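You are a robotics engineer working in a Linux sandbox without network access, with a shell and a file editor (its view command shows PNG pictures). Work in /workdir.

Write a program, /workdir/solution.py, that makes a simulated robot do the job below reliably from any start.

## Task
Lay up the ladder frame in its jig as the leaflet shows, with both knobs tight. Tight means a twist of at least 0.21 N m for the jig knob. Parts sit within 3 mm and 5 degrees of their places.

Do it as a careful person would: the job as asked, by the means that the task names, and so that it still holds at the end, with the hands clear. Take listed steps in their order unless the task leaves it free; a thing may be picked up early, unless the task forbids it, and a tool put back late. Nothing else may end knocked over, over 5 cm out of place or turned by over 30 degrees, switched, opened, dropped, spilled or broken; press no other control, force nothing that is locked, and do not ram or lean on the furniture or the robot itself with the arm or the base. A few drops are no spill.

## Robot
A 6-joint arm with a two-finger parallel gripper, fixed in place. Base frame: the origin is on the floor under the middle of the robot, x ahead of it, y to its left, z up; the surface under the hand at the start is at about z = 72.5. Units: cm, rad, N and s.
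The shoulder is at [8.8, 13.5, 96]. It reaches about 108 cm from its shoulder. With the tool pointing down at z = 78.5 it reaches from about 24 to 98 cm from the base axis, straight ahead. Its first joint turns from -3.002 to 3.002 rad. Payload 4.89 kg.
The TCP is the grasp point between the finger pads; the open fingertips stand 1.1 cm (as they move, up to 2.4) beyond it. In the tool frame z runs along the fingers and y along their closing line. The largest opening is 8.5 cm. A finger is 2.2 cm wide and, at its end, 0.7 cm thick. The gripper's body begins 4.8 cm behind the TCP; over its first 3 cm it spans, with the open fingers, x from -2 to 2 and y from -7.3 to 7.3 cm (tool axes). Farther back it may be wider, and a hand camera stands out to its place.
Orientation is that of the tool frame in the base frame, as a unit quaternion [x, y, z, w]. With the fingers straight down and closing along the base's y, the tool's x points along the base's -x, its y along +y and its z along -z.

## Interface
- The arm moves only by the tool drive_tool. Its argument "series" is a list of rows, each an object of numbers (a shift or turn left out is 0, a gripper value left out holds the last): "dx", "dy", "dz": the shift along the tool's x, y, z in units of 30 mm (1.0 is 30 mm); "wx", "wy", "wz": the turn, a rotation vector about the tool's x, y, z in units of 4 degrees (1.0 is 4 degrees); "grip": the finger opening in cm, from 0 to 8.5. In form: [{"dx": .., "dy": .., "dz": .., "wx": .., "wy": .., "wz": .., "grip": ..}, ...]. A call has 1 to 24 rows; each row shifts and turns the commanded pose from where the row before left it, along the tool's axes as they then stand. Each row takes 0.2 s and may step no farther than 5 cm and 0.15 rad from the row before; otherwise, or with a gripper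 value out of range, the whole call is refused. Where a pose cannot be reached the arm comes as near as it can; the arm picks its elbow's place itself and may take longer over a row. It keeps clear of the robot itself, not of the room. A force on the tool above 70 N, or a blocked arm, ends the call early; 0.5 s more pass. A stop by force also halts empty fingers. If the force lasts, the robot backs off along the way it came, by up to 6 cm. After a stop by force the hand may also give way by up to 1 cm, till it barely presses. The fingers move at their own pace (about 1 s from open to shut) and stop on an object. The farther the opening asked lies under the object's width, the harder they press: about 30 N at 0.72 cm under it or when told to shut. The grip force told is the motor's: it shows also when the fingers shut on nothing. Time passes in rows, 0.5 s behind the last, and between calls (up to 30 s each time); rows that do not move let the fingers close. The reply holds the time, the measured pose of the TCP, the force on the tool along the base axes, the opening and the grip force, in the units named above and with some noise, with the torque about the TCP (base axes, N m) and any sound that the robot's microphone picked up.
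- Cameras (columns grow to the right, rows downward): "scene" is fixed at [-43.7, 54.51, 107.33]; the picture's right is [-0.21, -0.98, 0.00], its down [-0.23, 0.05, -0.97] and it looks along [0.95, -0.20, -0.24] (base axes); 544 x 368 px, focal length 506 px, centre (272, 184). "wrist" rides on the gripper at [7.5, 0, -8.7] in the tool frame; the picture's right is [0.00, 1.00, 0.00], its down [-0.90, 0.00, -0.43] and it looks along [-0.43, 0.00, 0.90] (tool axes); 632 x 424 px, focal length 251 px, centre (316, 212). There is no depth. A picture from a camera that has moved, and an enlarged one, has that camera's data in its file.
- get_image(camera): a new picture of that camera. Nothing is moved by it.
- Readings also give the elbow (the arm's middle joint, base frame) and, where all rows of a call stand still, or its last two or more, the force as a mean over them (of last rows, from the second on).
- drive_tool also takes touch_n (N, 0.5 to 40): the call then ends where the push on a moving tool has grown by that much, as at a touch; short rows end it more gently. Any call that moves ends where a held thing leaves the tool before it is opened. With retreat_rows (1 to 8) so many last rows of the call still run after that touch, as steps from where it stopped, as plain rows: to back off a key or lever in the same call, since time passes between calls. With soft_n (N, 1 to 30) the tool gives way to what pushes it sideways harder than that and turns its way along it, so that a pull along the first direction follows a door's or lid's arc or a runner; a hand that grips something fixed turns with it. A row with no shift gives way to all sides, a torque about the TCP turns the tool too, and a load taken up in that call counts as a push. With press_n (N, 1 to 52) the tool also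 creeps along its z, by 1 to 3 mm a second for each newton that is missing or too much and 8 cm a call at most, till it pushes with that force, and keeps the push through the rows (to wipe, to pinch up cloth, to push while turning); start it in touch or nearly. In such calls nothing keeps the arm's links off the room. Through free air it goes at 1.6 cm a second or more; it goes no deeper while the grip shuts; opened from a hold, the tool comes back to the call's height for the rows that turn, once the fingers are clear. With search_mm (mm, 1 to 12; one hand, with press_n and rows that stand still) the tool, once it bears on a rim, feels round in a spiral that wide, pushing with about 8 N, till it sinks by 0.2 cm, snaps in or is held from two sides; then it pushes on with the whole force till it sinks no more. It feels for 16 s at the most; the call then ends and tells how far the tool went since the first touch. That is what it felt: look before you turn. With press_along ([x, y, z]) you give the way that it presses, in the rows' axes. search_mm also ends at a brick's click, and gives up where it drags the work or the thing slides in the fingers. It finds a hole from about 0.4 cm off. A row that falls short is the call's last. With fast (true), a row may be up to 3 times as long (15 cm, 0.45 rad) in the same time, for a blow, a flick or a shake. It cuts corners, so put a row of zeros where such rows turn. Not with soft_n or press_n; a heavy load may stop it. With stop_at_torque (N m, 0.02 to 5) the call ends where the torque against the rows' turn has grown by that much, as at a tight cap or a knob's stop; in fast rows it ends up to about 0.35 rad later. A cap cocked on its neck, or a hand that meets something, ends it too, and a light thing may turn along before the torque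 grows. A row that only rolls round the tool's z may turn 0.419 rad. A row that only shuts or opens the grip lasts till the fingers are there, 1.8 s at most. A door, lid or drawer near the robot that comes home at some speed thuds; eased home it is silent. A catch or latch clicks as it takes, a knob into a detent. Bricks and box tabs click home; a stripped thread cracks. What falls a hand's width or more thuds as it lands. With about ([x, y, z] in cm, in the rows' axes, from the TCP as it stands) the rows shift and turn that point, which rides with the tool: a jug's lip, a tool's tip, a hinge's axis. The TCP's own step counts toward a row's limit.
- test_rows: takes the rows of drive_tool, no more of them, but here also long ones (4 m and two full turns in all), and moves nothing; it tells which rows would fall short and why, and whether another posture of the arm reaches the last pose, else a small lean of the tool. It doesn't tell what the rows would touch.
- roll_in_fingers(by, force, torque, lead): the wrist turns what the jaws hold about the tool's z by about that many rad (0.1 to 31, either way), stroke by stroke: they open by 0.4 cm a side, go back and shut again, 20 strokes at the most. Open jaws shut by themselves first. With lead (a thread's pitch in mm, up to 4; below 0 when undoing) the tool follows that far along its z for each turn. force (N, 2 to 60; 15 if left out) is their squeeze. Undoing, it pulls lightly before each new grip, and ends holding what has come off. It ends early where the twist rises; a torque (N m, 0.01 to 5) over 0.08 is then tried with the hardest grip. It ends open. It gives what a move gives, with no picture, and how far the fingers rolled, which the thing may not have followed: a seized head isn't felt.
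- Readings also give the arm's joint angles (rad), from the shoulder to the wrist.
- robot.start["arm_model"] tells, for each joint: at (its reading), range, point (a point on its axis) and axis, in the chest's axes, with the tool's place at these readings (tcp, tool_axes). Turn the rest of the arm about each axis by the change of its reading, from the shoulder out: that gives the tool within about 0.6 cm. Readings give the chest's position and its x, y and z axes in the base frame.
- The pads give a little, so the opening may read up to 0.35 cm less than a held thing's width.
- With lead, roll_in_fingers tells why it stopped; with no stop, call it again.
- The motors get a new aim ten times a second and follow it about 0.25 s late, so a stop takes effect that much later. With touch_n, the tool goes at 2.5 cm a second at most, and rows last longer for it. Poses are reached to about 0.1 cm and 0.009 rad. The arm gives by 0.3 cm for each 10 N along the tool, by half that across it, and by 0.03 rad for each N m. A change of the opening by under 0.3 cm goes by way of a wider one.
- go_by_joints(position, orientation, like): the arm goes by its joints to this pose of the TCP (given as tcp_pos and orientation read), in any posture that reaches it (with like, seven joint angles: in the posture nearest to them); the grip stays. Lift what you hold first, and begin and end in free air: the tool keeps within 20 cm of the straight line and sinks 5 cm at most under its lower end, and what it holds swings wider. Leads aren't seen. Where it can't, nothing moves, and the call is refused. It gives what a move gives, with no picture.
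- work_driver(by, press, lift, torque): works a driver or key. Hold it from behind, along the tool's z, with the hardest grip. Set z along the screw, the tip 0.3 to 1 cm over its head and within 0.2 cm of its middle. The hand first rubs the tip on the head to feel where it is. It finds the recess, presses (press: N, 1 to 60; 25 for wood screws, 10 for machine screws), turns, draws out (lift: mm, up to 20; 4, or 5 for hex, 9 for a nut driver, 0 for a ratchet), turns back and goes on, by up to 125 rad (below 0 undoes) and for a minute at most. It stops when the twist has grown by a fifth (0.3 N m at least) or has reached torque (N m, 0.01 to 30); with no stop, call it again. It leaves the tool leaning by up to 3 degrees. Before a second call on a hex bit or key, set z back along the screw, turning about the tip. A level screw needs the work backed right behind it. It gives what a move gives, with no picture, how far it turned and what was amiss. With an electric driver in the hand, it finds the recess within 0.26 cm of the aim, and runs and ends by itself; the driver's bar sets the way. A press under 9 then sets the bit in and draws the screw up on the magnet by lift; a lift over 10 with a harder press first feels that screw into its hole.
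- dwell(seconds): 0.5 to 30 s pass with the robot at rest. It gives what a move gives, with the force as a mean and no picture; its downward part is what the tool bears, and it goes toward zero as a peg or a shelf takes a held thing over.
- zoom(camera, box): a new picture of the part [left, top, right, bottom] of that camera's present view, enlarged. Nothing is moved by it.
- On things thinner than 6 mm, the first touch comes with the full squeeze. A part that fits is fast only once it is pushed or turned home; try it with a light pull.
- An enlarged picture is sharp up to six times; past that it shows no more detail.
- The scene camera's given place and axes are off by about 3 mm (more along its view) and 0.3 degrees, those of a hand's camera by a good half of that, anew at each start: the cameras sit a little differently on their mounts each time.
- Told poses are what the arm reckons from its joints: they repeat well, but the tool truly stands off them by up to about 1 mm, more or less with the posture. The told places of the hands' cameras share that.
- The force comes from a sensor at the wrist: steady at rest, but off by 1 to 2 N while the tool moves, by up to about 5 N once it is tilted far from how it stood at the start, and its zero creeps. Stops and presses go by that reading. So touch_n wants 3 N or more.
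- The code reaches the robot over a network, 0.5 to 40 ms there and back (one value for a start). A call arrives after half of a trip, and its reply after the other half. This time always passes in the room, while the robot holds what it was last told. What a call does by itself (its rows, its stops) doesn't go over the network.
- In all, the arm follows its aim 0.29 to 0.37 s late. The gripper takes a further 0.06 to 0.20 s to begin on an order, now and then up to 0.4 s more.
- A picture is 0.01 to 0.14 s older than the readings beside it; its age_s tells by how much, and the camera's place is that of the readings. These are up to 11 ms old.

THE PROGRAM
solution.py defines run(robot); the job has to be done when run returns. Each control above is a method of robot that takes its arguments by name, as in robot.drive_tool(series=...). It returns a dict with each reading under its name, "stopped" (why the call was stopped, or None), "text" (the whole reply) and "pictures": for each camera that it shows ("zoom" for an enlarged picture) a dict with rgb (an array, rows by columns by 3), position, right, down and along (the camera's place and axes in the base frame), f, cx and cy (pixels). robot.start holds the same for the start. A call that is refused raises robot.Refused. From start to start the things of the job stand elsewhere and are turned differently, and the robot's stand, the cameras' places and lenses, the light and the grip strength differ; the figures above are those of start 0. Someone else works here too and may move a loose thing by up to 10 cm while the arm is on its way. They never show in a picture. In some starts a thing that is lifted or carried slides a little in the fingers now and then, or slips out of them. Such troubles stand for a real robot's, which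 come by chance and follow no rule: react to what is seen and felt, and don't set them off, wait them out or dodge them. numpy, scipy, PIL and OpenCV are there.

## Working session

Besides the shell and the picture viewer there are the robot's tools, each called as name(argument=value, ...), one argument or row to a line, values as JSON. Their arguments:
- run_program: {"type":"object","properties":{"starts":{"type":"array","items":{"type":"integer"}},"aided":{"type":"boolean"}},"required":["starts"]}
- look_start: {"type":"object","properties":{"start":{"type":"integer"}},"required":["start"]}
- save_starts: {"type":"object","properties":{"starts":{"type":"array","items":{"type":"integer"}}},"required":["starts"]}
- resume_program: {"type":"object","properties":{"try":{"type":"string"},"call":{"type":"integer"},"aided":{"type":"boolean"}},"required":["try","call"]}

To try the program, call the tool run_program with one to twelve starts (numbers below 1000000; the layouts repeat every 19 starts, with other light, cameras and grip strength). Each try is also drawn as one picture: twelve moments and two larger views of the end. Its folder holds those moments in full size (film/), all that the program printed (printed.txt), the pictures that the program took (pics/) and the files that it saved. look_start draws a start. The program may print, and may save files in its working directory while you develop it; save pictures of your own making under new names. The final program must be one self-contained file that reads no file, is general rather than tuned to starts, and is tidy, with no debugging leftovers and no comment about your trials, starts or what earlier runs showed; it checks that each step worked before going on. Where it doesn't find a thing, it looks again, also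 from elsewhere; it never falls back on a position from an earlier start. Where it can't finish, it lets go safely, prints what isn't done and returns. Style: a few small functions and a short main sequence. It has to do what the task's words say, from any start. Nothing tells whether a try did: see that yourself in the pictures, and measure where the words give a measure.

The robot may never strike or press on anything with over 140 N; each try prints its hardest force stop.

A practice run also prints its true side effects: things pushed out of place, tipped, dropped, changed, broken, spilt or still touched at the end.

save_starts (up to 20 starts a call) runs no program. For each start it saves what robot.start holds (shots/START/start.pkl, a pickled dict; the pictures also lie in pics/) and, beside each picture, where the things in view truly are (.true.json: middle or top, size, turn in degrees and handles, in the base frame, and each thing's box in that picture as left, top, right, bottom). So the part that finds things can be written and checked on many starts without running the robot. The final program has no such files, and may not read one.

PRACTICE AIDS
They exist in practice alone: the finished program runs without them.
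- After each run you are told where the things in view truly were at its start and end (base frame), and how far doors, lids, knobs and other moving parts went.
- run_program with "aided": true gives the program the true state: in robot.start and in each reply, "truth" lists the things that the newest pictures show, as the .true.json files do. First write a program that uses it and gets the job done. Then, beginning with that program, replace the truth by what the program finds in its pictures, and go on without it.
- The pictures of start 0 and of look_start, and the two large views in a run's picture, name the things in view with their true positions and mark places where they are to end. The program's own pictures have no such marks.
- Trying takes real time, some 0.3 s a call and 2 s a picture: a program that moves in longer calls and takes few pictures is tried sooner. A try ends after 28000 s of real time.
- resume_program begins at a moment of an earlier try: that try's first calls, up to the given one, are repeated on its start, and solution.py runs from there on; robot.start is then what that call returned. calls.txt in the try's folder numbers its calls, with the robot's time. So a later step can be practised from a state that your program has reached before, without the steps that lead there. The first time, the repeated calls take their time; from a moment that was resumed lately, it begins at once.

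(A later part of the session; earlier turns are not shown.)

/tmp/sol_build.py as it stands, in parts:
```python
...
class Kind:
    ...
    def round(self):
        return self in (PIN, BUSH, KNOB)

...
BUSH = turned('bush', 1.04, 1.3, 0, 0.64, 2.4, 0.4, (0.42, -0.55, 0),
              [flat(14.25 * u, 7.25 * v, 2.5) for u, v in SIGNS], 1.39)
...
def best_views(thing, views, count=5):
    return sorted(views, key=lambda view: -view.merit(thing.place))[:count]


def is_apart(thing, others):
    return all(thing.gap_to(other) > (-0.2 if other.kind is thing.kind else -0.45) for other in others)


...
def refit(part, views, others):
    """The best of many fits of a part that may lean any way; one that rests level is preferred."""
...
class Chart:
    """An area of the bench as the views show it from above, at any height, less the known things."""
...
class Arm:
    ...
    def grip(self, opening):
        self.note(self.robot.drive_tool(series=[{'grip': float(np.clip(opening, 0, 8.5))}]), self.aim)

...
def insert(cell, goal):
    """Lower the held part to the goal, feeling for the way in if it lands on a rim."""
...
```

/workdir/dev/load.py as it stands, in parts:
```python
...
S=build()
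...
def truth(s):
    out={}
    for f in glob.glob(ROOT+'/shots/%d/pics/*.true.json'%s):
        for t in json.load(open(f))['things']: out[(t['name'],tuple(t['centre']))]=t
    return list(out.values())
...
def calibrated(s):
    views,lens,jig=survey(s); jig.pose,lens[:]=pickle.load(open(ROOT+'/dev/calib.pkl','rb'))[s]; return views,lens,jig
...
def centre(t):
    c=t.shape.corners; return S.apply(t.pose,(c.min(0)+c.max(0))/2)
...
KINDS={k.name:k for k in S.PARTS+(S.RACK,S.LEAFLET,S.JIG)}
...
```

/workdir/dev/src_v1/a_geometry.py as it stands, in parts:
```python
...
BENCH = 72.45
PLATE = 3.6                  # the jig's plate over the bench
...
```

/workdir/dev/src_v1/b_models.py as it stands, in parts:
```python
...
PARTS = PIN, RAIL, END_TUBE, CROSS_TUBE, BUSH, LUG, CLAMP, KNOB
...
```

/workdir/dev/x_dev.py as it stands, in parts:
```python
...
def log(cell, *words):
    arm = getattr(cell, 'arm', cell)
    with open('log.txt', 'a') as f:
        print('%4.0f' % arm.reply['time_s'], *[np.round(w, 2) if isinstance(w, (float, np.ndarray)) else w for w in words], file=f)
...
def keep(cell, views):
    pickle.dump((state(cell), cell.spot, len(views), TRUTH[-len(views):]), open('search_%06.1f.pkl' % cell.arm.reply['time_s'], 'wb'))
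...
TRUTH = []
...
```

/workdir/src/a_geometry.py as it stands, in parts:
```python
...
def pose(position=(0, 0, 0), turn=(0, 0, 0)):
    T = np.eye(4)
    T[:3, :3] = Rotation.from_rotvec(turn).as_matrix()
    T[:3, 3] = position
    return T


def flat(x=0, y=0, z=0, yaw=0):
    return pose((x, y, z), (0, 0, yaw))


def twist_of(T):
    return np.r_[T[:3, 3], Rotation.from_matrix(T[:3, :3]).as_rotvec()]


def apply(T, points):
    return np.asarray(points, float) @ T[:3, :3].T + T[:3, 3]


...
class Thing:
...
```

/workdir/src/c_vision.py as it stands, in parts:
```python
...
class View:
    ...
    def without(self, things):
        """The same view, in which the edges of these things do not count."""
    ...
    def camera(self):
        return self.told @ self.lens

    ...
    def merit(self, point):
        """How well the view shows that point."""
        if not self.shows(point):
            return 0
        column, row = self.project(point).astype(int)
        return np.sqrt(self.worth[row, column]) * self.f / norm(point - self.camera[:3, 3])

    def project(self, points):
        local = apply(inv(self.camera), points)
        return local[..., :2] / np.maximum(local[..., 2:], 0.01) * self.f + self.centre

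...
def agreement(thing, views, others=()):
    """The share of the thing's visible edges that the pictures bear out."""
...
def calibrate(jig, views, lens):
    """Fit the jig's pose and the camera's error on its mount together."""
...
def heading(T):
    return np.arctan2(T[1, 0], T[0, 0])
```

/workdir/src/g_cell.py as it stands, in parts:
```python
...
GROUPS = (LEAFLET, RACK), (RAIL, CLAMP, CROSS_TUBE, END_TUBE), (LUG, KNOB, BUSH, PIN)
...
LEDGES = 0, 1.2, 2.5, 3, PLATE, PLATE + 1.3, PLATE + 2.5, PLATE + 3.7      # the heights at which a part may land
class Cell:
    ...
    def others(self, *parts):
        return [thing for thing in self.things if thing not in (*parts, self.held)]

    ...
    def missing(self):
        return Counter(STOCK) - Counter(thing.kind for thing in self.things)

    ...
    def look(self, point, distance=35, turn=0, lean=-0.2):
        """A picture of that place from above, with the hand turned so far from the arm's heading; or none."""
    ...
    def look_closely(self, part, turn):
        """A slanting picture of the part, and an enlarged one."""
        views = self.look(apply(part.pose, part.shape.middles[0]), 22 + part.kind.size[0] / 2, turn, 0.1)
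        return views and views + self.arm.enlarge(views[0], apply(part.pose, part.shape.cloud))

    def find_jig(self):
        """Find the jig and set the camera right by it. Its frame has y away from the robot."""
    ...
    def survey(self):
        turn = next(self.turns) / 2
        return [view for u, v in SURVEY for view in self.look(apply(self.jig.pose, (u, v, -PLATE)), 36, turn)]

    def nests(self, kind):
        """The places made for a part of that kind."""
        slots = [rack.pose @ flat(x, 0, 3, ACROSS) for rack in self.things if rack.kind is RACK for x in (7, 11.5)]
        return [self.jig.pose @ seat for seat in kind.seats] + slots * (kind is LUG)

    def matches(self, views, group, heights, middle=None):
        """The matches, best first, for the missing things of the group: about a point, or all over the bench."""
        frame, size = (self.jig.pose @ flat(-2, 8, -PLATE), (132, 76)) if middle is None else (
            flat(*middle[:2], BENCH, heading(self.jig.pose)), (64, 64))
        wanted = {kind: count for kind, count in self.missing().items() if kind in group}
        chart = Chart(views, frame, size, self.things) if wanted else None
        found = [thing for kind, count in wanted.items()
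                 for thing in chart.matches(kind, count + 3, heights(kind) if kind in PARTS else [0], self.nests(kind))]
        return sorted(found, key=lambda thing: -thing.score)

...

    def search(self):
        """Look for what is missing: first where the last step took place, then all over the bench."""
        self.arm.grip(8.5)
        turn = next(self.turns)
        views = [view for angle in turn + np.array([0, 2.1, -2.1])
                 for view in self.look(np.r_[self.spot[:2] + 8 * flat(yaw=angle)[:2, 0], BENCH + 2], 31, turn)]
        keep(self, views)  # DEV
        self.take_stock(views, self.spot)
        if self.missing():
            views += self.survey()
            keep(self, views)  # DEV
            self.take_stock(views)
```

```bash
        arm.reply['stopped'] = 'left the tool'
        raise Trouble('dropped on purpose')
    self.arm.move = move
    _travel(self, goal)
Cell.travel = travel
E
cat > dev/make.sh <<'E'
#!/bin/sh
# dev build keeps the DEV lines; "final" strips them; "drop SEED KINDS" adds deliberate drops
cd /workdir
if [ "$1" = final ]; then cat src/[a-y]_*.py | grep -v '# DEV$' | sed 's/^          cell.explore()/        cell.explore()/' | cat -s | python -c "
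import sys,re
s=sys.stdin.read(); s=re.sub(r'\n\n(?=(def |class |@|# ---))',r'\n\n\n',s); s=re.sub(r'(# -{20,}.*)\n\n\n',r'\1\n\n',s); sys.stdout.write(s)" > solution.py
elif [ "$1" = drop ]; then (cat src/[a-y]_*.py dev/x_dev.py; echo "SEED = $2; DROP_KINDS = '$3'.split(',')"; cat dev/x_drop.py) > solution.py
else cat src/[a-y]_*.py dev/x_dev.py > solution.py; fi
python -c "import ast;ast.parse(open('solution.py').read())" && wc -l solution.py
E
sed -i 's/from itertools import chain, islice, product/from itertools import chain, cycle, islice, product/' src/a_geometry.py
sed -i "s#src=''.join(open(f).read() for f in sorted(glob.glob(ROOT+'/src/\[a-y\]_\*.py')))#src=''.join(open(f).read() for f in sorted(glob.glob(ROOT+'/src/[a-y]_*.py'))+[ROOT+'/dev/x_dev.py'])#" dev/load.py
sed -i "s#os.system('sh /workdir/dev/make.sh')#os.system('sh /workdir/dev/make.sh '+' '.join(repr(a) for a in sys.argv[3:]))#" dev/resume.py
cat > /tmp/t22.py <<'E'
"""initial survey, offline"""
import sys,time,pickle; sys.path.insert(0,'/workdir/dev')
from load import *
for s in map(int,sys.argv[1:]):
    views,lens,jig=calibrated(s); views=[v for v in views if 'wrist' in v.name]
    cell=S.Cell.__new__(S.Cell); cell.jig=jig; cell.things=[jig]; cell.seated=[]; cell.held=None
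    cell.find_jig=lambda:views; cell.survey=lambda:[]; cell.arm=types.SimpleNamespace(lens=lens)
    t=time.time(); cell.explore(); tr=truth(s); old=layout(s)
    line=' '.join('%s%.2f%s'%(x.kind.name[:2],x.score,'' if d<.25 and tilt<.1 else '(%.1f,%.1f)'%(d,tilt)) for x in cell.things[1:] for d,tilt in [min((np.linalg.norm(centre(x)-centre(y)),abs(x.pose[2,2]-y.pose[2,2])) for y in old if y.kind is x.kind)])
    print(s,len(views),'%.0fs'%(time.time()-t),[k.name for k in cell.missing()],line,flush=True)
    pickle.dump([(x.kind.name,x.pose) for x in cell.things],open('/tmp/found%d.pkl'%s,'wb'))
E
export OMP_NUM_THREADS=1 OPENBLAS_NUM_THREADS=1; (python /tmp/t22.py 0 1 2 3 4 5 6 7 8 9 > /tmp/o1.txt 2>&1 &  python /tmp/t22.py 10 11 12 13 14 15 16 17 18 > /tmp/o2.txt 2>&1; wait); cat /tmp/o1.txt /tmp/o2.txt
```

```text
0 13 18s [] le0.96 ra0.96 ra0.92 ra0.91 cl0.90 cr0.88 en0.88 en0.85 cl0.81 kn0.93 kn0.91 bu0.86 bu0.83 pi0.83 pi0.82 bu0.77 lu0.76 pi0.76 lu0.75 pi0.70 bu0.60
1 13 18s [] le0.96 ra0.95 cl0.93 ra0.93 cl0.92 ra0.92 cr0.91 en0.89 en0.86 kn0.93 kn0.92 bu0.88 pi0.85 bu0.84 bu0.83 pi0.82 bu0.81 pi0.81 lu0.76 lu0.74 pi0.74
2 13 16s [] le0.96 ra0.92 cl0.94 cl0.93 ra0.92 cr0.90 ra0.90 en0.89 en0.89 kn0.91 bu0.89 pi0.87 pi0.87 kn0.86 bu0.84 bu0.80 lu0.78 pi0.77 bu0.77 lu0.76 pi0.71
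3 13 16s [] le0.97 ra0.94 ra0.92 ra0.92 cl0.91 en0.88 en0.87 cl0.86 cr0.86(0.3,0.0) kn0.91 kn0.89 bu0.85 bu0.83 pi0.81 bu0.81 lu0.77 bu0.77 pi0.76 lu0.74(4.5,0.0) pi0.69 pi0.63
4 13 16s [] le0.96 ra0.95 cl0.94 ra0.93 cl0.93 cr0.91 ra0.90 en0.88 en0.88 kn0.92 kn0.90 bu0.88 pi0.85 bu0.85 bu0.83 bu0.80 lu0.79 pi0.79 lu0.76 pi0.75 pi0.54
5 13 18s [] le0.96(0.3,0.0) ra0.95 cl0.94 ra0.93 cl0.93 ra0.91 cr0.89 en0.88 en0.86 kn0.92 kn0.92 bu0.88 pi0.85 bu0.83 bu0.80 bu0.79 lu0.78 pi0.77 pi0.77 pi0.77 lu0.75
6 13 19s [] ra0.94 le0.93(0.3,0.0) cl0.93 ra0.91 cl0.90 ra0.90 cr0.88 en0.85 en0.85 kn0.90 kn0.87 bu0.86 bu0.84 bu0.83 pi0.82(0.3,0.0) bu0.81 pi0.77 pi0.76 lu0.76 pi0.74 lu0.73
7 13 18s [] le0.96 ra0.93 cl0.92 ra0.92 cl0.90 ra0.90 cr0.88 en0.86 en0.86 kn0.91 kn0.85 bu0.82 pi0.79 pi0.77 lu0.76 lu0.74 bu0.70 bu0.69 pi0.69 pi0.66 bu0.63
8 13 17s [] ra0.96 le0.94(0.3,0.0) ra0.92 ra0.91 cl0.91 cl0.89 cr0.89 en0.88 en0.83 kn0.93 kn0.90 bu0.82 bu0.80 pi0.79 bu0.79 pi0.78 bu0.78 lu0.76 lu0.74 pi0.71 pi0.53(0.3,0.0)
9 13 16s [] ra0.96 le0.95(0.3,0.0) ra0.93 cl0.93 ra0.93 cl0.93 en0.88 cr0.86 en0.83 kn0.93 kn0.93 bu0.88 bu0.87 bu0.87 pi0.84 pi0.81 pi0.80 lu0.77 pi0.74 lu0.73 bu0.52
10 13 18s [] ra0.96 le0.96(0.3,0.0) ra0.94 ra0.93 cl0.91 cr0.90 en0.90 cl0.88 en0.86 kn0.93 kn0.90 bu0.88 bu0.86 pi0.86 bu0.86 bu0.83 pi0.77 pi0.77 lu0.76 lu0.75 pi0.71
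11 13 18s [] le0.96(0.4,0.0) ra0.95 ra0.94 ra0.93 cl0.92 en0.92 cl0.91 cr0.90 en0.89 kn0.93 kn0.89 bu0.85 bu0.85 bu0.84 pi0.82 lu0.79 bu0.78 pi0.77 lu0.76 pi0.75 pi0.75
12 13 16s [] le0.96(0.3,0.0) ra0.96 ra0.95 cl0.94 ra0.93 cl0.93 en0.90 en0.90 cr0.84 kn0.93 kn0.92 bu0.91 bu0.86 pi0.85 pi0.85 bu0.85 lu0.79 lu0.77 pi0.76 pi0.73 bu0.52(0.7,0.0)
13 13 16s [] le0.95 ra0.95 cl0.94 cl0.93 ra0.92 ra0.91 en0.87 en0.85 cr0.84 kn0.91 kn0.86 pi0.84 bu0.84 bu0.84 bu0.83 pi0.81 pi0.81 bu0.80 pi0.79 lu0.78 lu0.76
14 13 16s [] ra0.96 le0.94 cl0.93 ra0.93 ra0.92 cl0.92 en0.89 en0.87 cr0.82 kn0.89 kn0.89 bu0.86 bu0.85 pi0.81 bu0.80 bu0.79 pi0.79 pi0.77 pi0.77 lu0.77(4.5,0.0) lu0.75
15 13 18s [] ra0.96 le0.95 cl0.94 cl0.93 ra0.92 ra0.91 en0.90 en0.87 cr0.77 kn0.93 kn0.91 bu0.87 bu0.87 bu0.85 pi0.82 pi0.79 pi0.76 lu0.75(4.5,0.0) pi0.75 lu0.74 bu0.52
16 13 19s [] le0.95(0.3,0.0) ra0.95 ra0.92 cl0.92 cl0.89 ra0.89 cr0.88 en0.88 en0.87 kn0.91 kn0.91 bu0.88 bu0.84 pi0.84 bu0.83 pi0.82 lu0.76 lu0.75 pi0.73 pi0.72 bu0.65
17 13 19s [] le0.95 ra0.88 cl0.93 cl0.92 ra0.91 ra0.90 en0.84 en0.83 cr0.79 kn0.92 kn0.92 pi0.83 pi0.79 lu0.76 pi0.75 bu0.75 lu0.75 bu0.74 bu0.73 pi0.68 bu0.53(0.6,0.0)
18 13 17s [] ra0.95 le0.95 cl0.94 ra0.93 ra0.91 cl0.90 en0.88 en0.87 cr0.85 kn0.94 kn0.92 bu0.89 bu0.88 pi0.84 bu0.83 bu0.82 lu0.79 lu0.76 pi0.76 pi0.71 pi0.69
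```

```bash
cd /workdir && cat > /tmp/t23.py <<'E'
import sys,time,pickle; sys.path.insert(0,'/workdir/dev')
from load import *
for s in range(19):
    th=[S.Thing(KINDS[n].shape,p,KINDS[n],1.0) for n,p in pickle.load(open('/tmp/found%d.pkl'%s,'rb'))]
    tr=truth(s); out=[]
    for t in tr:
        c=[x for x in th if x.kind.name in t['name'].replace('slotted ','')]
        if not c: continue
        x=min(c,key=lambda x:np.linalg.norm(centre(x)-t['centre'])); d=centre(x)-t['centre']
        if np.linalg.norm(d)>.25 or t['tilt']>3: out.append((t['name'],t['tilt'],t['centre'],d.round(2),S.apply(np.linalg.inv(th[0].pose),t['centre']).round(1)))
    print(s,out)
E
python /tmp/t23.py
```

```text
0 [('flanged bush', 82, [58.8, 0.9, 73.4], array([ 0.04, -0.1 ,  0.01]), array([ 20.9, -15.2,  -2.7]))]
1 []
2 []
3 []
4 [('jig pin', 90, [58.0, 12.5, 73.5], array([ 0.07, -0.02, -0.02]), array([ 22.1, -17.7,  -2.6]))]
5 []
6 []
7 []
8 [('jig pin', 90, [74.2, 31.5, 73.5], array([-0.05,  0.18, -0.04]), array([20.2,  2.2, -2.6]))]
9 [('flanged bush', 82, [54.0, 21.9, 73.4], array([-0.02, -0.  , -0.  ]), array([ 12.7, -13.8,  -2.7]))]
10 []
11 []
12 [('flanged bush', 2, [89.5, 33.2, 75.0], array([ 0.3 ,  0.32, -0.69]), array([29.8, 14.2, -1.1]))]
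13 []
14 []
15 [('flanged bush', 82, [50.1, 2.2, 73.4], array([-0.05,  0.13, -0.  ]), array([ 23.9, -20.6,  -2.7]))]
16 []
17 [('flanged bush', 4, [83.1, 29.9, 75.0], array([ 0.05,  0.22, -0.57]), array([22.7, 12.4, -1.2]))]
18 []
```

```bash
cd /workdir && cat > /tmp/t24.py <<'E'
import sys,time,pickle; sys.path.insert(0,'/workdir/dev')
from load import *
rows=[]
for s,p in ((12,(89.5,33.2,75)),(17,(83.1,29.9,75))):
    views,lens,jig=calibrated(s); t=S.Thing(S.BUSH.shape,S.pose(p))
    row=[]
    for v in S.best_views(t,views,4):
        c=v.project(np.array(p)).astype(int); h=int(6*v.f/np.linalg.norm(v.camera[:3,3]-p))
        row.append(cv2.resize(cv2.getRectSubPix(v.rgb[:,:,::-1].copy(),(2*h,2*h),tuple(map(float,c))),(300,300),interpolation=cv2.INTER_CUBIC))
    rows.append(np.hstack(row))
cv2.imwrite('/tmp/m.png',np.vstack(rows))
E
python /tmp/t24.py
```

```text
(no output)
```

View /tmp/m.png

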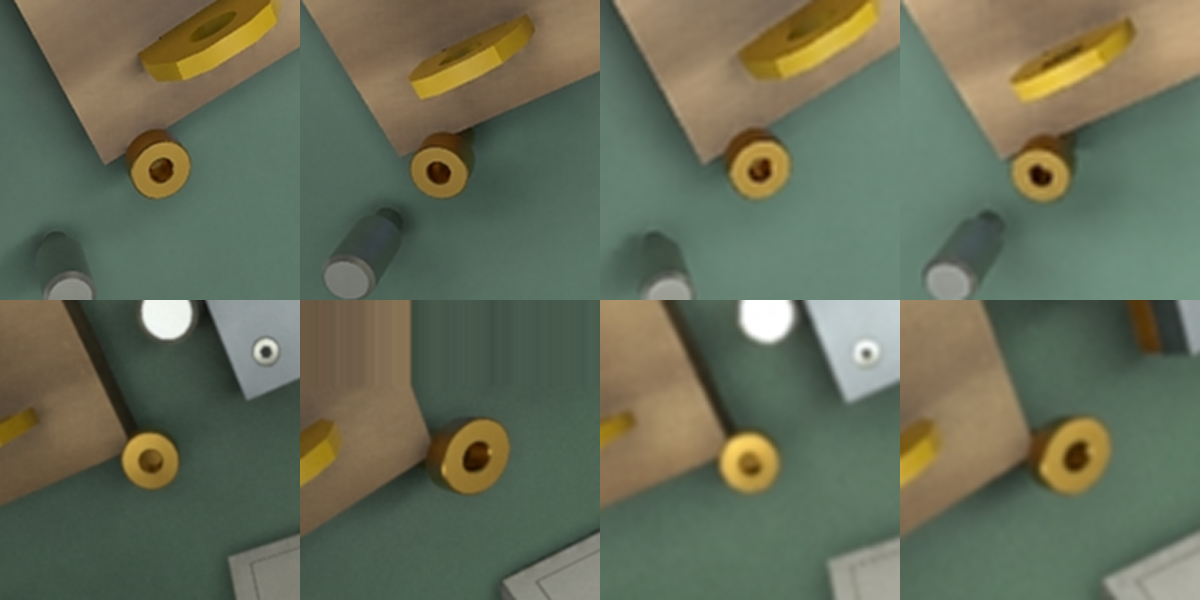

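```bash
cd /workdir && python - <<'E'
p='src/g_cell.py'; s=open(p).read()
a=s.index('    def matches(self'); b=s.index('    def search(self')
s=s[:a]+'''    def forget(self, views):
        """Strike out the loose things that the views belie."""
        for thing in self.others(self.jig, *self.seated):
            shown = [view for view in best_views(thing, views) if view.merit(thing.place) > 3]
            if len(shown) > 1 and agreement(thing, shown, self.things) < thing.kind.proof:
                log(self, 'forget', thing.kind.name, agreement(thing, shown, self.things))  # DEV
                self.things.remove(thing)

    def matches(self, views, group, heights, middle):
        """The matches, best first, for the missing things of the group: about a point, or all over the bench."""
        frame, size = (self.jig.pose @ flat(-2, 8, -PLATE), (132, 76)) if middle is None else (
            flat(*middle[:2], BENCH, heading(self.jig.pose)), (64, 64))
        wanted = {kind: count for kind, count in self.missing().items() if kind in group}
        chart = Chart(views, frame, size, self.things) if wanted else None
        found = [thing for kind, count in wanted.items()
                 for thing in chart.matches(kind, count + 3, heights if kind in PARTS else [0], self.nests(kind))]
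        return sorted(found, key=lambda thing: -thing.score)

    def inspect(self, part, views):
        """Measure a doubtful match from close by and from two sides."""
        views = self.look_closely(part, -1.1) + self.look_closely(part, 1.1) + best_views(part, views, 2)
        return refit(part, [view.without(self.things) for view in views], self.things)

    def take_stock(self, views, heights, middle=None):
        """Find the missing things in the views."""
        for group in GROUPS:
            doubted = []
            for thing in self.matches(views, group, heights, middle):
                kind, alike = thing.kind, [other for other in doubted if other.kind is thing.kind]
                if self.missing()[kind] and thing.score > 0.25 and len(alike) < 5 and is_apart(thing, self.things + alike):
                    if len(self.seated) or thing.score < 0.72 or middle is not None: log(self, 'match', thing.kind.name, thing.score, twist_of(inv(self.jig.pose) @ thing.pose))  # DEV
                    if kind in PARTS and thing.score < (0.7 if kind.stem else 0.8):
                        doubted.append(thing)
                        thing = self.inspect(thing, views)
                        log(self, '  close', thing.score, twist_of(inv(self.jig.pose) @ thing.pose), thing.pose[2, :3])  # DEV
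                    if thing.score > kind.proof:
                        self.things.append(thing)
                        verify(self, thing)  # DEV

    def explore(self):
        """Find the jig, and the things that stand about it."""
        views = self.find_jig() + self.survey()
        calibrate(self.jig, views, self.arm.lens)
        self.take_stock(views, LEDGES[:2])

    def search(self):
        """Look for what has moved: first where the last step took place, then all over the bench."""
        self.arm.grip(8.5)
        turn = next(self.turns)
        views = [view for angle in turn + np.array([0, 2.1, -2.1])
                 for view in self.look(np.r_[self.spot[:2] + 8 * flat(yaw=angle)[:2, 0], BENCH + 2], 31, turn)]
        self.forget(views)
        keep(self, views)  # DEV
        self.take_stock(views, LEDGES, self.spot)
        if self.missing():
            views += self.survey()
            self.forget(views)
            keep(self, views)  # DEV
            self.take_stock(views, LEDGES)
'''
open(p,'w').write(s)
p='dev/x_dev.py'; s=open(p).read()
s+='''def verify(cell, thing):
    c = thing.shape.corners; c = apply(thing.pose, (c.min(0) + c.max(0)) / 2)
    rows = [t for truth in TRUTH[-5:] if truth for t in (truth['things'] if isinstance(truth, dict) else truth) if thing.kind.name in t['name'].replace('slotted ', '')]
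    if rows and len(TRUTH) > 25:
        t = min(rows, key=lambda t: norm(c - t['centre']))
        log(cell, '  TRUTH', c - t['centre'], 'tilt', t['tilt'], 'mine', np.degrees(np.arccos(min(1, thing.pose[2, 2]))))
'''
open(p,'w').write(s)
E
sh dev/make.sh drop 1 "pin,rail,end tube,cross tube,bush,lug,clamp,knob"
```

```text
1393 solution.py
```

run_program(
  starts=[1,2,12,17],
  aided=true,
)

```text
start 1: the program ran to its end; ended at 2438 s after 1452 calls; force stops 0; side effects: jig pin3 on the floor; picture: runs/016_start1/film.png
truly, at the start (base frame, cm): jig pin middle [82.7, 13.5, 75.2], turned -9.0 degrees; flanged bush middle [76.7, 37.1, 74.3], turned 23.0 degrees; jig pin middle [46.9, 16.9, 76.4], turned -4.0 degrees; flanged bush middle [52.7, 17.5, 74.3], turned -62.0 degrees; jig pin middle [45.4, 12.6, 75.2], turned 75.0 degrees; flanged bush middle [74.4, 17.2, 74.3], turned 133.0 degrees; jig pin middle [61.3, 0.9, 75.2], turned -34.0 degrees; flanged bush middle [89.2, 28.4, 74.3], turned 19.0 degrees; side rail middle [29.7, 55.9, 73.7], turned 45.0 degrees; slotted end tube middle [9.8, 63.3, 73.7], turned 34.0 degrees; lifting lug middle [71.1, 24.4, 76.2], turned -45.0 degrees; bridge clamp middle [28.5, 36.3, 73.1], turned -39.0 degrees; side rail middle [27.8, 63.6, 73.7], turned 52.0 degrees; slotted end tube middle [25.2, 84.3, 73.7], turned -129.0 degrees; lifting lug middle [74.2, 27.6, 76.2], turned -45.0 degrees; bridge clamp middle [42.4, 21.6, 73.1], turned -44.0 degrees
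truly, at the end (base frame, cm): jig pin middle [46.5, 55.3, 77.0], turned 24.0 degrees; flanged bush middle [76.7, 37.1, 74.3], turned 23.0 degrees; jig pin middle [33.0, 41.8, 77.0], turned 10.0 degrees; flanged bush middle [52.7, 17.5, 74.3], turned -62.0 degrees; jig pin middle [48.9, 26.0, 77.0], turned 177.0 degrees; flanged bush middle [74.4, 17.2, 74.3], turned 133.0 degrees; flanged bush middle [89.2, 28.4, 74.3], turned 19.0 degrees; side rail middle [29.7, 55.9, 73.7], turned 45.0 degrees; slotted end tube middle [9.8, 63.3, 73.7], turned 34.0 degrees; lifting lug middle [71.1, 24.4, 76.2], turned -45.0 degrees; bridge clamp middle [28.4, 36.4, 73.1], turned -39.0 degrees; side rail middle [27.8, 63.6, 73.7], turned 52.0 degrees; slotted end tube middle [25.2, 84.3, 73.7], turned -129.0 degrees; lifting lug middle [74.2, 27.6, 76.2], turned -45.0 degrees; bridge clamp middle [42.2, 21.5, 73.1], turned -43.0 degrees; plain middle tube middle [74.2, 5.6, 73.7], turned 139.0 degrees
Trying again: dropped on purpose.
Trying again: dropped on purpose.
Trying again: dropped on purpose.
Trying again: no part for the next seat can be taken.
Trying again: no part for the next seat can be taken.
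Trying again: the fingers did not get the pin.
Trying again: no part for the next seat can be taken.
Trying again: no part for the next seat can be taken.
Trying again: no part for the next seat can be taken.
Trying again: no part for the next seat can be taken.
Trying again: no part for the next seat can be taken.
Trying again: no part for the next seat can be taken.
Trying again: no part for the next seat can be taken.
Trying again: no part for the next seat can be taken.
Trying again: no part for the next seat can be taken.
Stopped: a pin could not be seated.
Not done: pin, rail, rail, end tube, end tube, cross tube, bush, bush, bush, bush, lug, lug, clamp, clamp, knob, knob.
sim time 2438.1

start 2: the program ran to its end; ended at 1332 s after 770 calls; force stops 0; side effects: none; picture: runs/016_start2/film.png
truly, at the start (base frame, cm): jig pin middle [83.9, 3.5, 75.2], turned 119.0 degrees; flanged bush middle [81.8, 38.9, 74.3], turned -51.0 degrees; jig pin middle [60.5, 8.3, 75.2], turned -22.0 degrees; flanged bush middle [73.7, -0.3, 74.3], turned -49.0 degrees; jig pin middle [60.3, 16.8, 75.2], turned -55.0 degrees; flanged bush middle [91.6, 29.8, 74.3], turned 59.0 degrees; jig pin middle [70.1, 24.7, 75.2], turned 70.0 degrees; flanged bush middle [79.9, -3.9, 74.3], turned 35.0 degrees; side rail middle [35.0, 53.7, 73.7], turned 40.0 degrees; slotted end tube middle [26.3, 65.3, 73.7], turned 38.0 degrees; lifting lug middle [78.1, 24.4, 76.2], turned -45.0 degrees; bridge clamp middle [11.4, 66.3, 73.1], turned 54.0 degrees; side rail middle [32.4, 61.6, 73.7], turned 43.0 degrees; slotted end tube middle [36.8, 79.8, 73.7], turned 71.0 degrees; lifting lug middle [81.3, 27.6, 76.2], turned -45.0 degrees; bridge clamp middle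 [47.7, 22.5, 73.1], turned -58.0 degrees
truly, at the end (base frame, cm): jig pin middle [40.2, 41.8, 77.0], turned 152.0 degrees; flanged bush middle [81.8, 38.9, 74.3], turned -51.0 degrees; flanged bush middle [73.7, -0.3, 74.3], turned -49.0 degrees; jig pin middle [53.6, 55.4, 77.0], turned 68.0 degrees; flanged bush middle [91.6, 29.8, 74.3], turned 59.0 degrees; jig pin middle [55.9, 26.0, 77.0], turned 139.0 degrees; flanged bush middle [79.9, -3.9, 74.3], turned 35.0 degrees; side rail middle [35.0, 53.7, 73.7], turned 40.0 degrees; slotted end tube middle [26.3, 65.3, 73.7], turned 38.0 degrees; lifting lug middle [78.1, 24.4, 76.2], turned -45.0 degrees; bridge clamp middle [11.4, 66.3, 73.1], turned 54.0 degrees; side rail middle [32.4, 61.6, 73.7], turned 43.0 degrees; slotted end tube middle [36.8, 79.8, 73.7], turned 71.0 degrees; lifting lug middle [81.3, 27.6, 76.2], turned -45.0 degrees; bridge clamp middle [47.7, 22.5, 73.1], turned -58.0 degrees; plain middle tube middle [79.8, 10.5, 73.7], turned 11.0 degrees
Trying again: dropped on purpose.
Trying again: dropped on purpose.
Trying again: dropped on purpose.
Trying again: the pin is not where it was.
Trying again: the pin is not where it was.
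Trying again: the pin is not where it was.
Trying again: the fingers met something by the pin.
Trying again: the pin is not where it was.
Trying again: the pin is not where it was.
Trying again: the pin is not where it was.
Trying again: the pin is not where it was.
Trying again: the pin is not where it was.
Trying again: no part for the next seat can be taken.
Trying again: the pin is not where it was.
Trying again: the pin is not where it was.
Stopped: a pin could not be seated.
Not done: pin, rail, rail, end tube, end tube, cross tube, bush, bush, bush, bush, lug, lug, clamp, clamp, knob, knob.
sim time 1331.5

start 12: the program ran to its end; ended at 1152 s after 503 calls; force stops 0; side effects: none; picture: runs/016_start12/film.png
truly, at the start (base frame, cm): jig pin middle [62.6, 15.1, 75.2], turned -42.0 degrees; flanged bush middle [90.7, 7.9, 74.3], turned 163.0 degrees; jig pin middle [56.9, 27.1, 75.2], turned 123.0 degrees; flanged bush middle [64.6, 7.9, 74.3], turned 58.0 degrees; jig pin middle [46.2, 27.9, 75.2], turned 13.0 degrees; flanged bush middle [65.4, 60.4, 74.3], turned -45.0 degrees; jig pin middle [94.7, 31.6, 75.2], turned -61.0 degrees; flanged bush middle [89.5, 33.2, 75.0], turned -52.0 degrees; side rail middle [41.7, 61.6, 73.7], turned 47.0 degrees; slotted end tube middle [24.4, 71.1, 73.7], turned 71.0 degrees; lifting lug middle [82.1, 29.4, 76.2], turned -41.0 degrees; bridge clamp middle [39.6, 39.4, 73.1], turned -50.0 degrees; side rail middle [36.0, 65.3, 73.7], turned 50.0 degrees; slotted end tube middle [32.4, 85.4, 73.7], turned -72.0 degrees; lifting lug middle [85.0, 32.8, 76.2], turned -41.0 degrees; bridge clamp middle [53.9, 24.2, 73.1], turned -45.0 degrees
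truly, at the end (base frame, cm): jig pin middle [59.5, 29.6, 77.0], turned -177.0 degrees; flanged bush middle [90.7, 7.9, 74.3], turned 163.0 degrees; jig pin middle [57.2, 58.8, 77.0], turned 155.0 degrees; flanged bush middle [64.6, 7.9, 74.3], turned 58.0 degrees; jig pin middle [43.7, 45.4, 77.0], turned 27.0 degrees; flanged bush middle [65.4, 60.4, 74.3], turned -45.0 degrees; jig pin middle [92.3, 19.5, 73.5], turned -180.0 degrees; flanged bush middle [89.5, 33.2, 75.0], turned -52.0 degrees; side rail middle [41.7, 61.6, 73.7], turned 47.0 degrees; slotted end tube middle [24.4, 71.1, 73.7], turned 71.0 degrees; lifting lug middle [82.1, 29.4, 76.2], turned -41.0 degrees; bridge clamp middle [39.6, 39.4, 73.1], turned -50.0 degrees; side rail middle [36.0, 65.3, 73.7], turned 50.0 degrees; slotted end tube middle [32.4, 85.4, 73.7], turned -72.0 degrees; lifting lug middle [85.0, 32.8, 76.2], turned -41.0 degrees; bridge clamp middle [53.9, 24.2, 73.1], turned -45.0 degrees
Trying again: dropped on purpose.
Trying again: dropped on purpose.
Trying again: dropped on purpose.
Trying again: the fingers did not get the pin.
Stopped: a pin could not be seated.
Not done: pin, rail, rail, end tube, end tube, cross tube, bush, bush, bush, bush, lug, lug, clamp, clamp, knob, knob.
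sim time 1152.2

start 17: the program ran to its end; ended at 888 s after 507 calls; force stops 0; side effects: none; picture: runs/016_start17/film.png
truly, at the start (base frame, cm): jig pin middle [78.1, 29.0, 75.2], turned -85.0 degrees; flanged bush middle [95.5, 37.0, 74.3], turned 91.0 degrees; jig pin middle [86.0, -3.1, 75.2], turned 132.0 degrees; flanged bush middle [83.1, 29.9, 75.0], turned -104.0 degrees; jig pin middle [98.0, 17.1, 75.2], turned -139.0 degrees; flanged bush middle [97.8, 28.6, 74.3], turned -75.0 degrees; jig pin middle [52.0, 22.6, 75.2], turned 71.0 degrees; flanged bush middle [96.1, 22.5, 74.3], turned -60.0 degrees; side rail middle [39.1, 50.6, 73.7], turned 45.0 degrees; slotted end tube middle [17.9, 58.4, 73.7], turned -122.0 degrees; lifting lug middle [81.7, 20.9, 76.2], turned -45.0 degrees; bridge clamp middle [39.6, 33.0, 73.1], turned -47.0 degrees; side rail middle [37.3, 62.9, 73.7], turned 40.0 degrees; slotted end tube middle [32.5, 76.1, 73.7], turned 27.0 degrees; lifting lug middle [84.9, 24.0, 76.2], turned -45.0 degrees; bridge clamp middle [53.6, 13.0, 73.1], turned 144.0 degrees
truly, at the end (base frame, cm): jig pin middle [73.1, 36.0, 77.0], turned 36.0 degrees; flanged bush middle [95.5, 37.0, 74.3], turned 91.0 degrees; jig pin middle [43.7, 38.3, 77.0], turned 175.0 degrees; flanged bush middle [83.1, 30.0, 75.0], turned -104.0 degrees; jig pin middle [57.1, 51.8, 77.0], turned -100.0 degrees; flanged bush middle [97.8, 28.6, 74.3], turned -75.0 degrees; jig pin middle [59.5, 22.5, 77.0], turned 161.0 degrees; flanged bush middle [96.1, 22.5, 74.3], turned -60.0 degrees; side rail middle [63.5, 42.2, 77.3], turned -45.0 degrees; slotted end tube middle [17.9, 58.4, 73.7], turned -122.0 degrees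; lifting lug middle [81.7, 20.9, 76.2], turned -45.0 degrees; bridge clamp middle [39.6, 33.0, 73.1], turned -47.0 degrees; side rail middle [45.3, 72.1, 73.7], turned 33.0 degrees; slotted end tube middle [32.5, 76.1, 73.7], turned 27.0 degrees; lifting lug middle [84.9, 24.0, 76.2], turned -45.0 degrees; bridge clamp middle [53.2, 12.6, 73.1], turned 147.0 degrees
Trying again: dropped on purpose.
Trying again: dropped on purpose.
Trying again: dropped on purpose.
Trying again: the pin is not where it was.
Trying again: the pin is not where it was.
Trying again: dropped on purpose.
Trying again: dropped on purpose.
Trying again: dropped on purpose.
Trying again: the rail is not where it was.
Trying again: no free way for the arm.
Trying again: no free way for the arm.
Trying again: no free way for the arm.
Trying again: no free way for the arm.
Trying again: no free way for the arm.
Trying again: no free way for the arm.
Trying again: no free way for the arm.
Trying again: no free way for the arm.
Trying again: no free way for the arm.
Stopped: a rail could not be seated.
Not done: rail, end tube, end tube, cross tube, bush, bush, bush, bush, lug, lug, clamp, clamp, knob, knob.
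sim time 888.4
```

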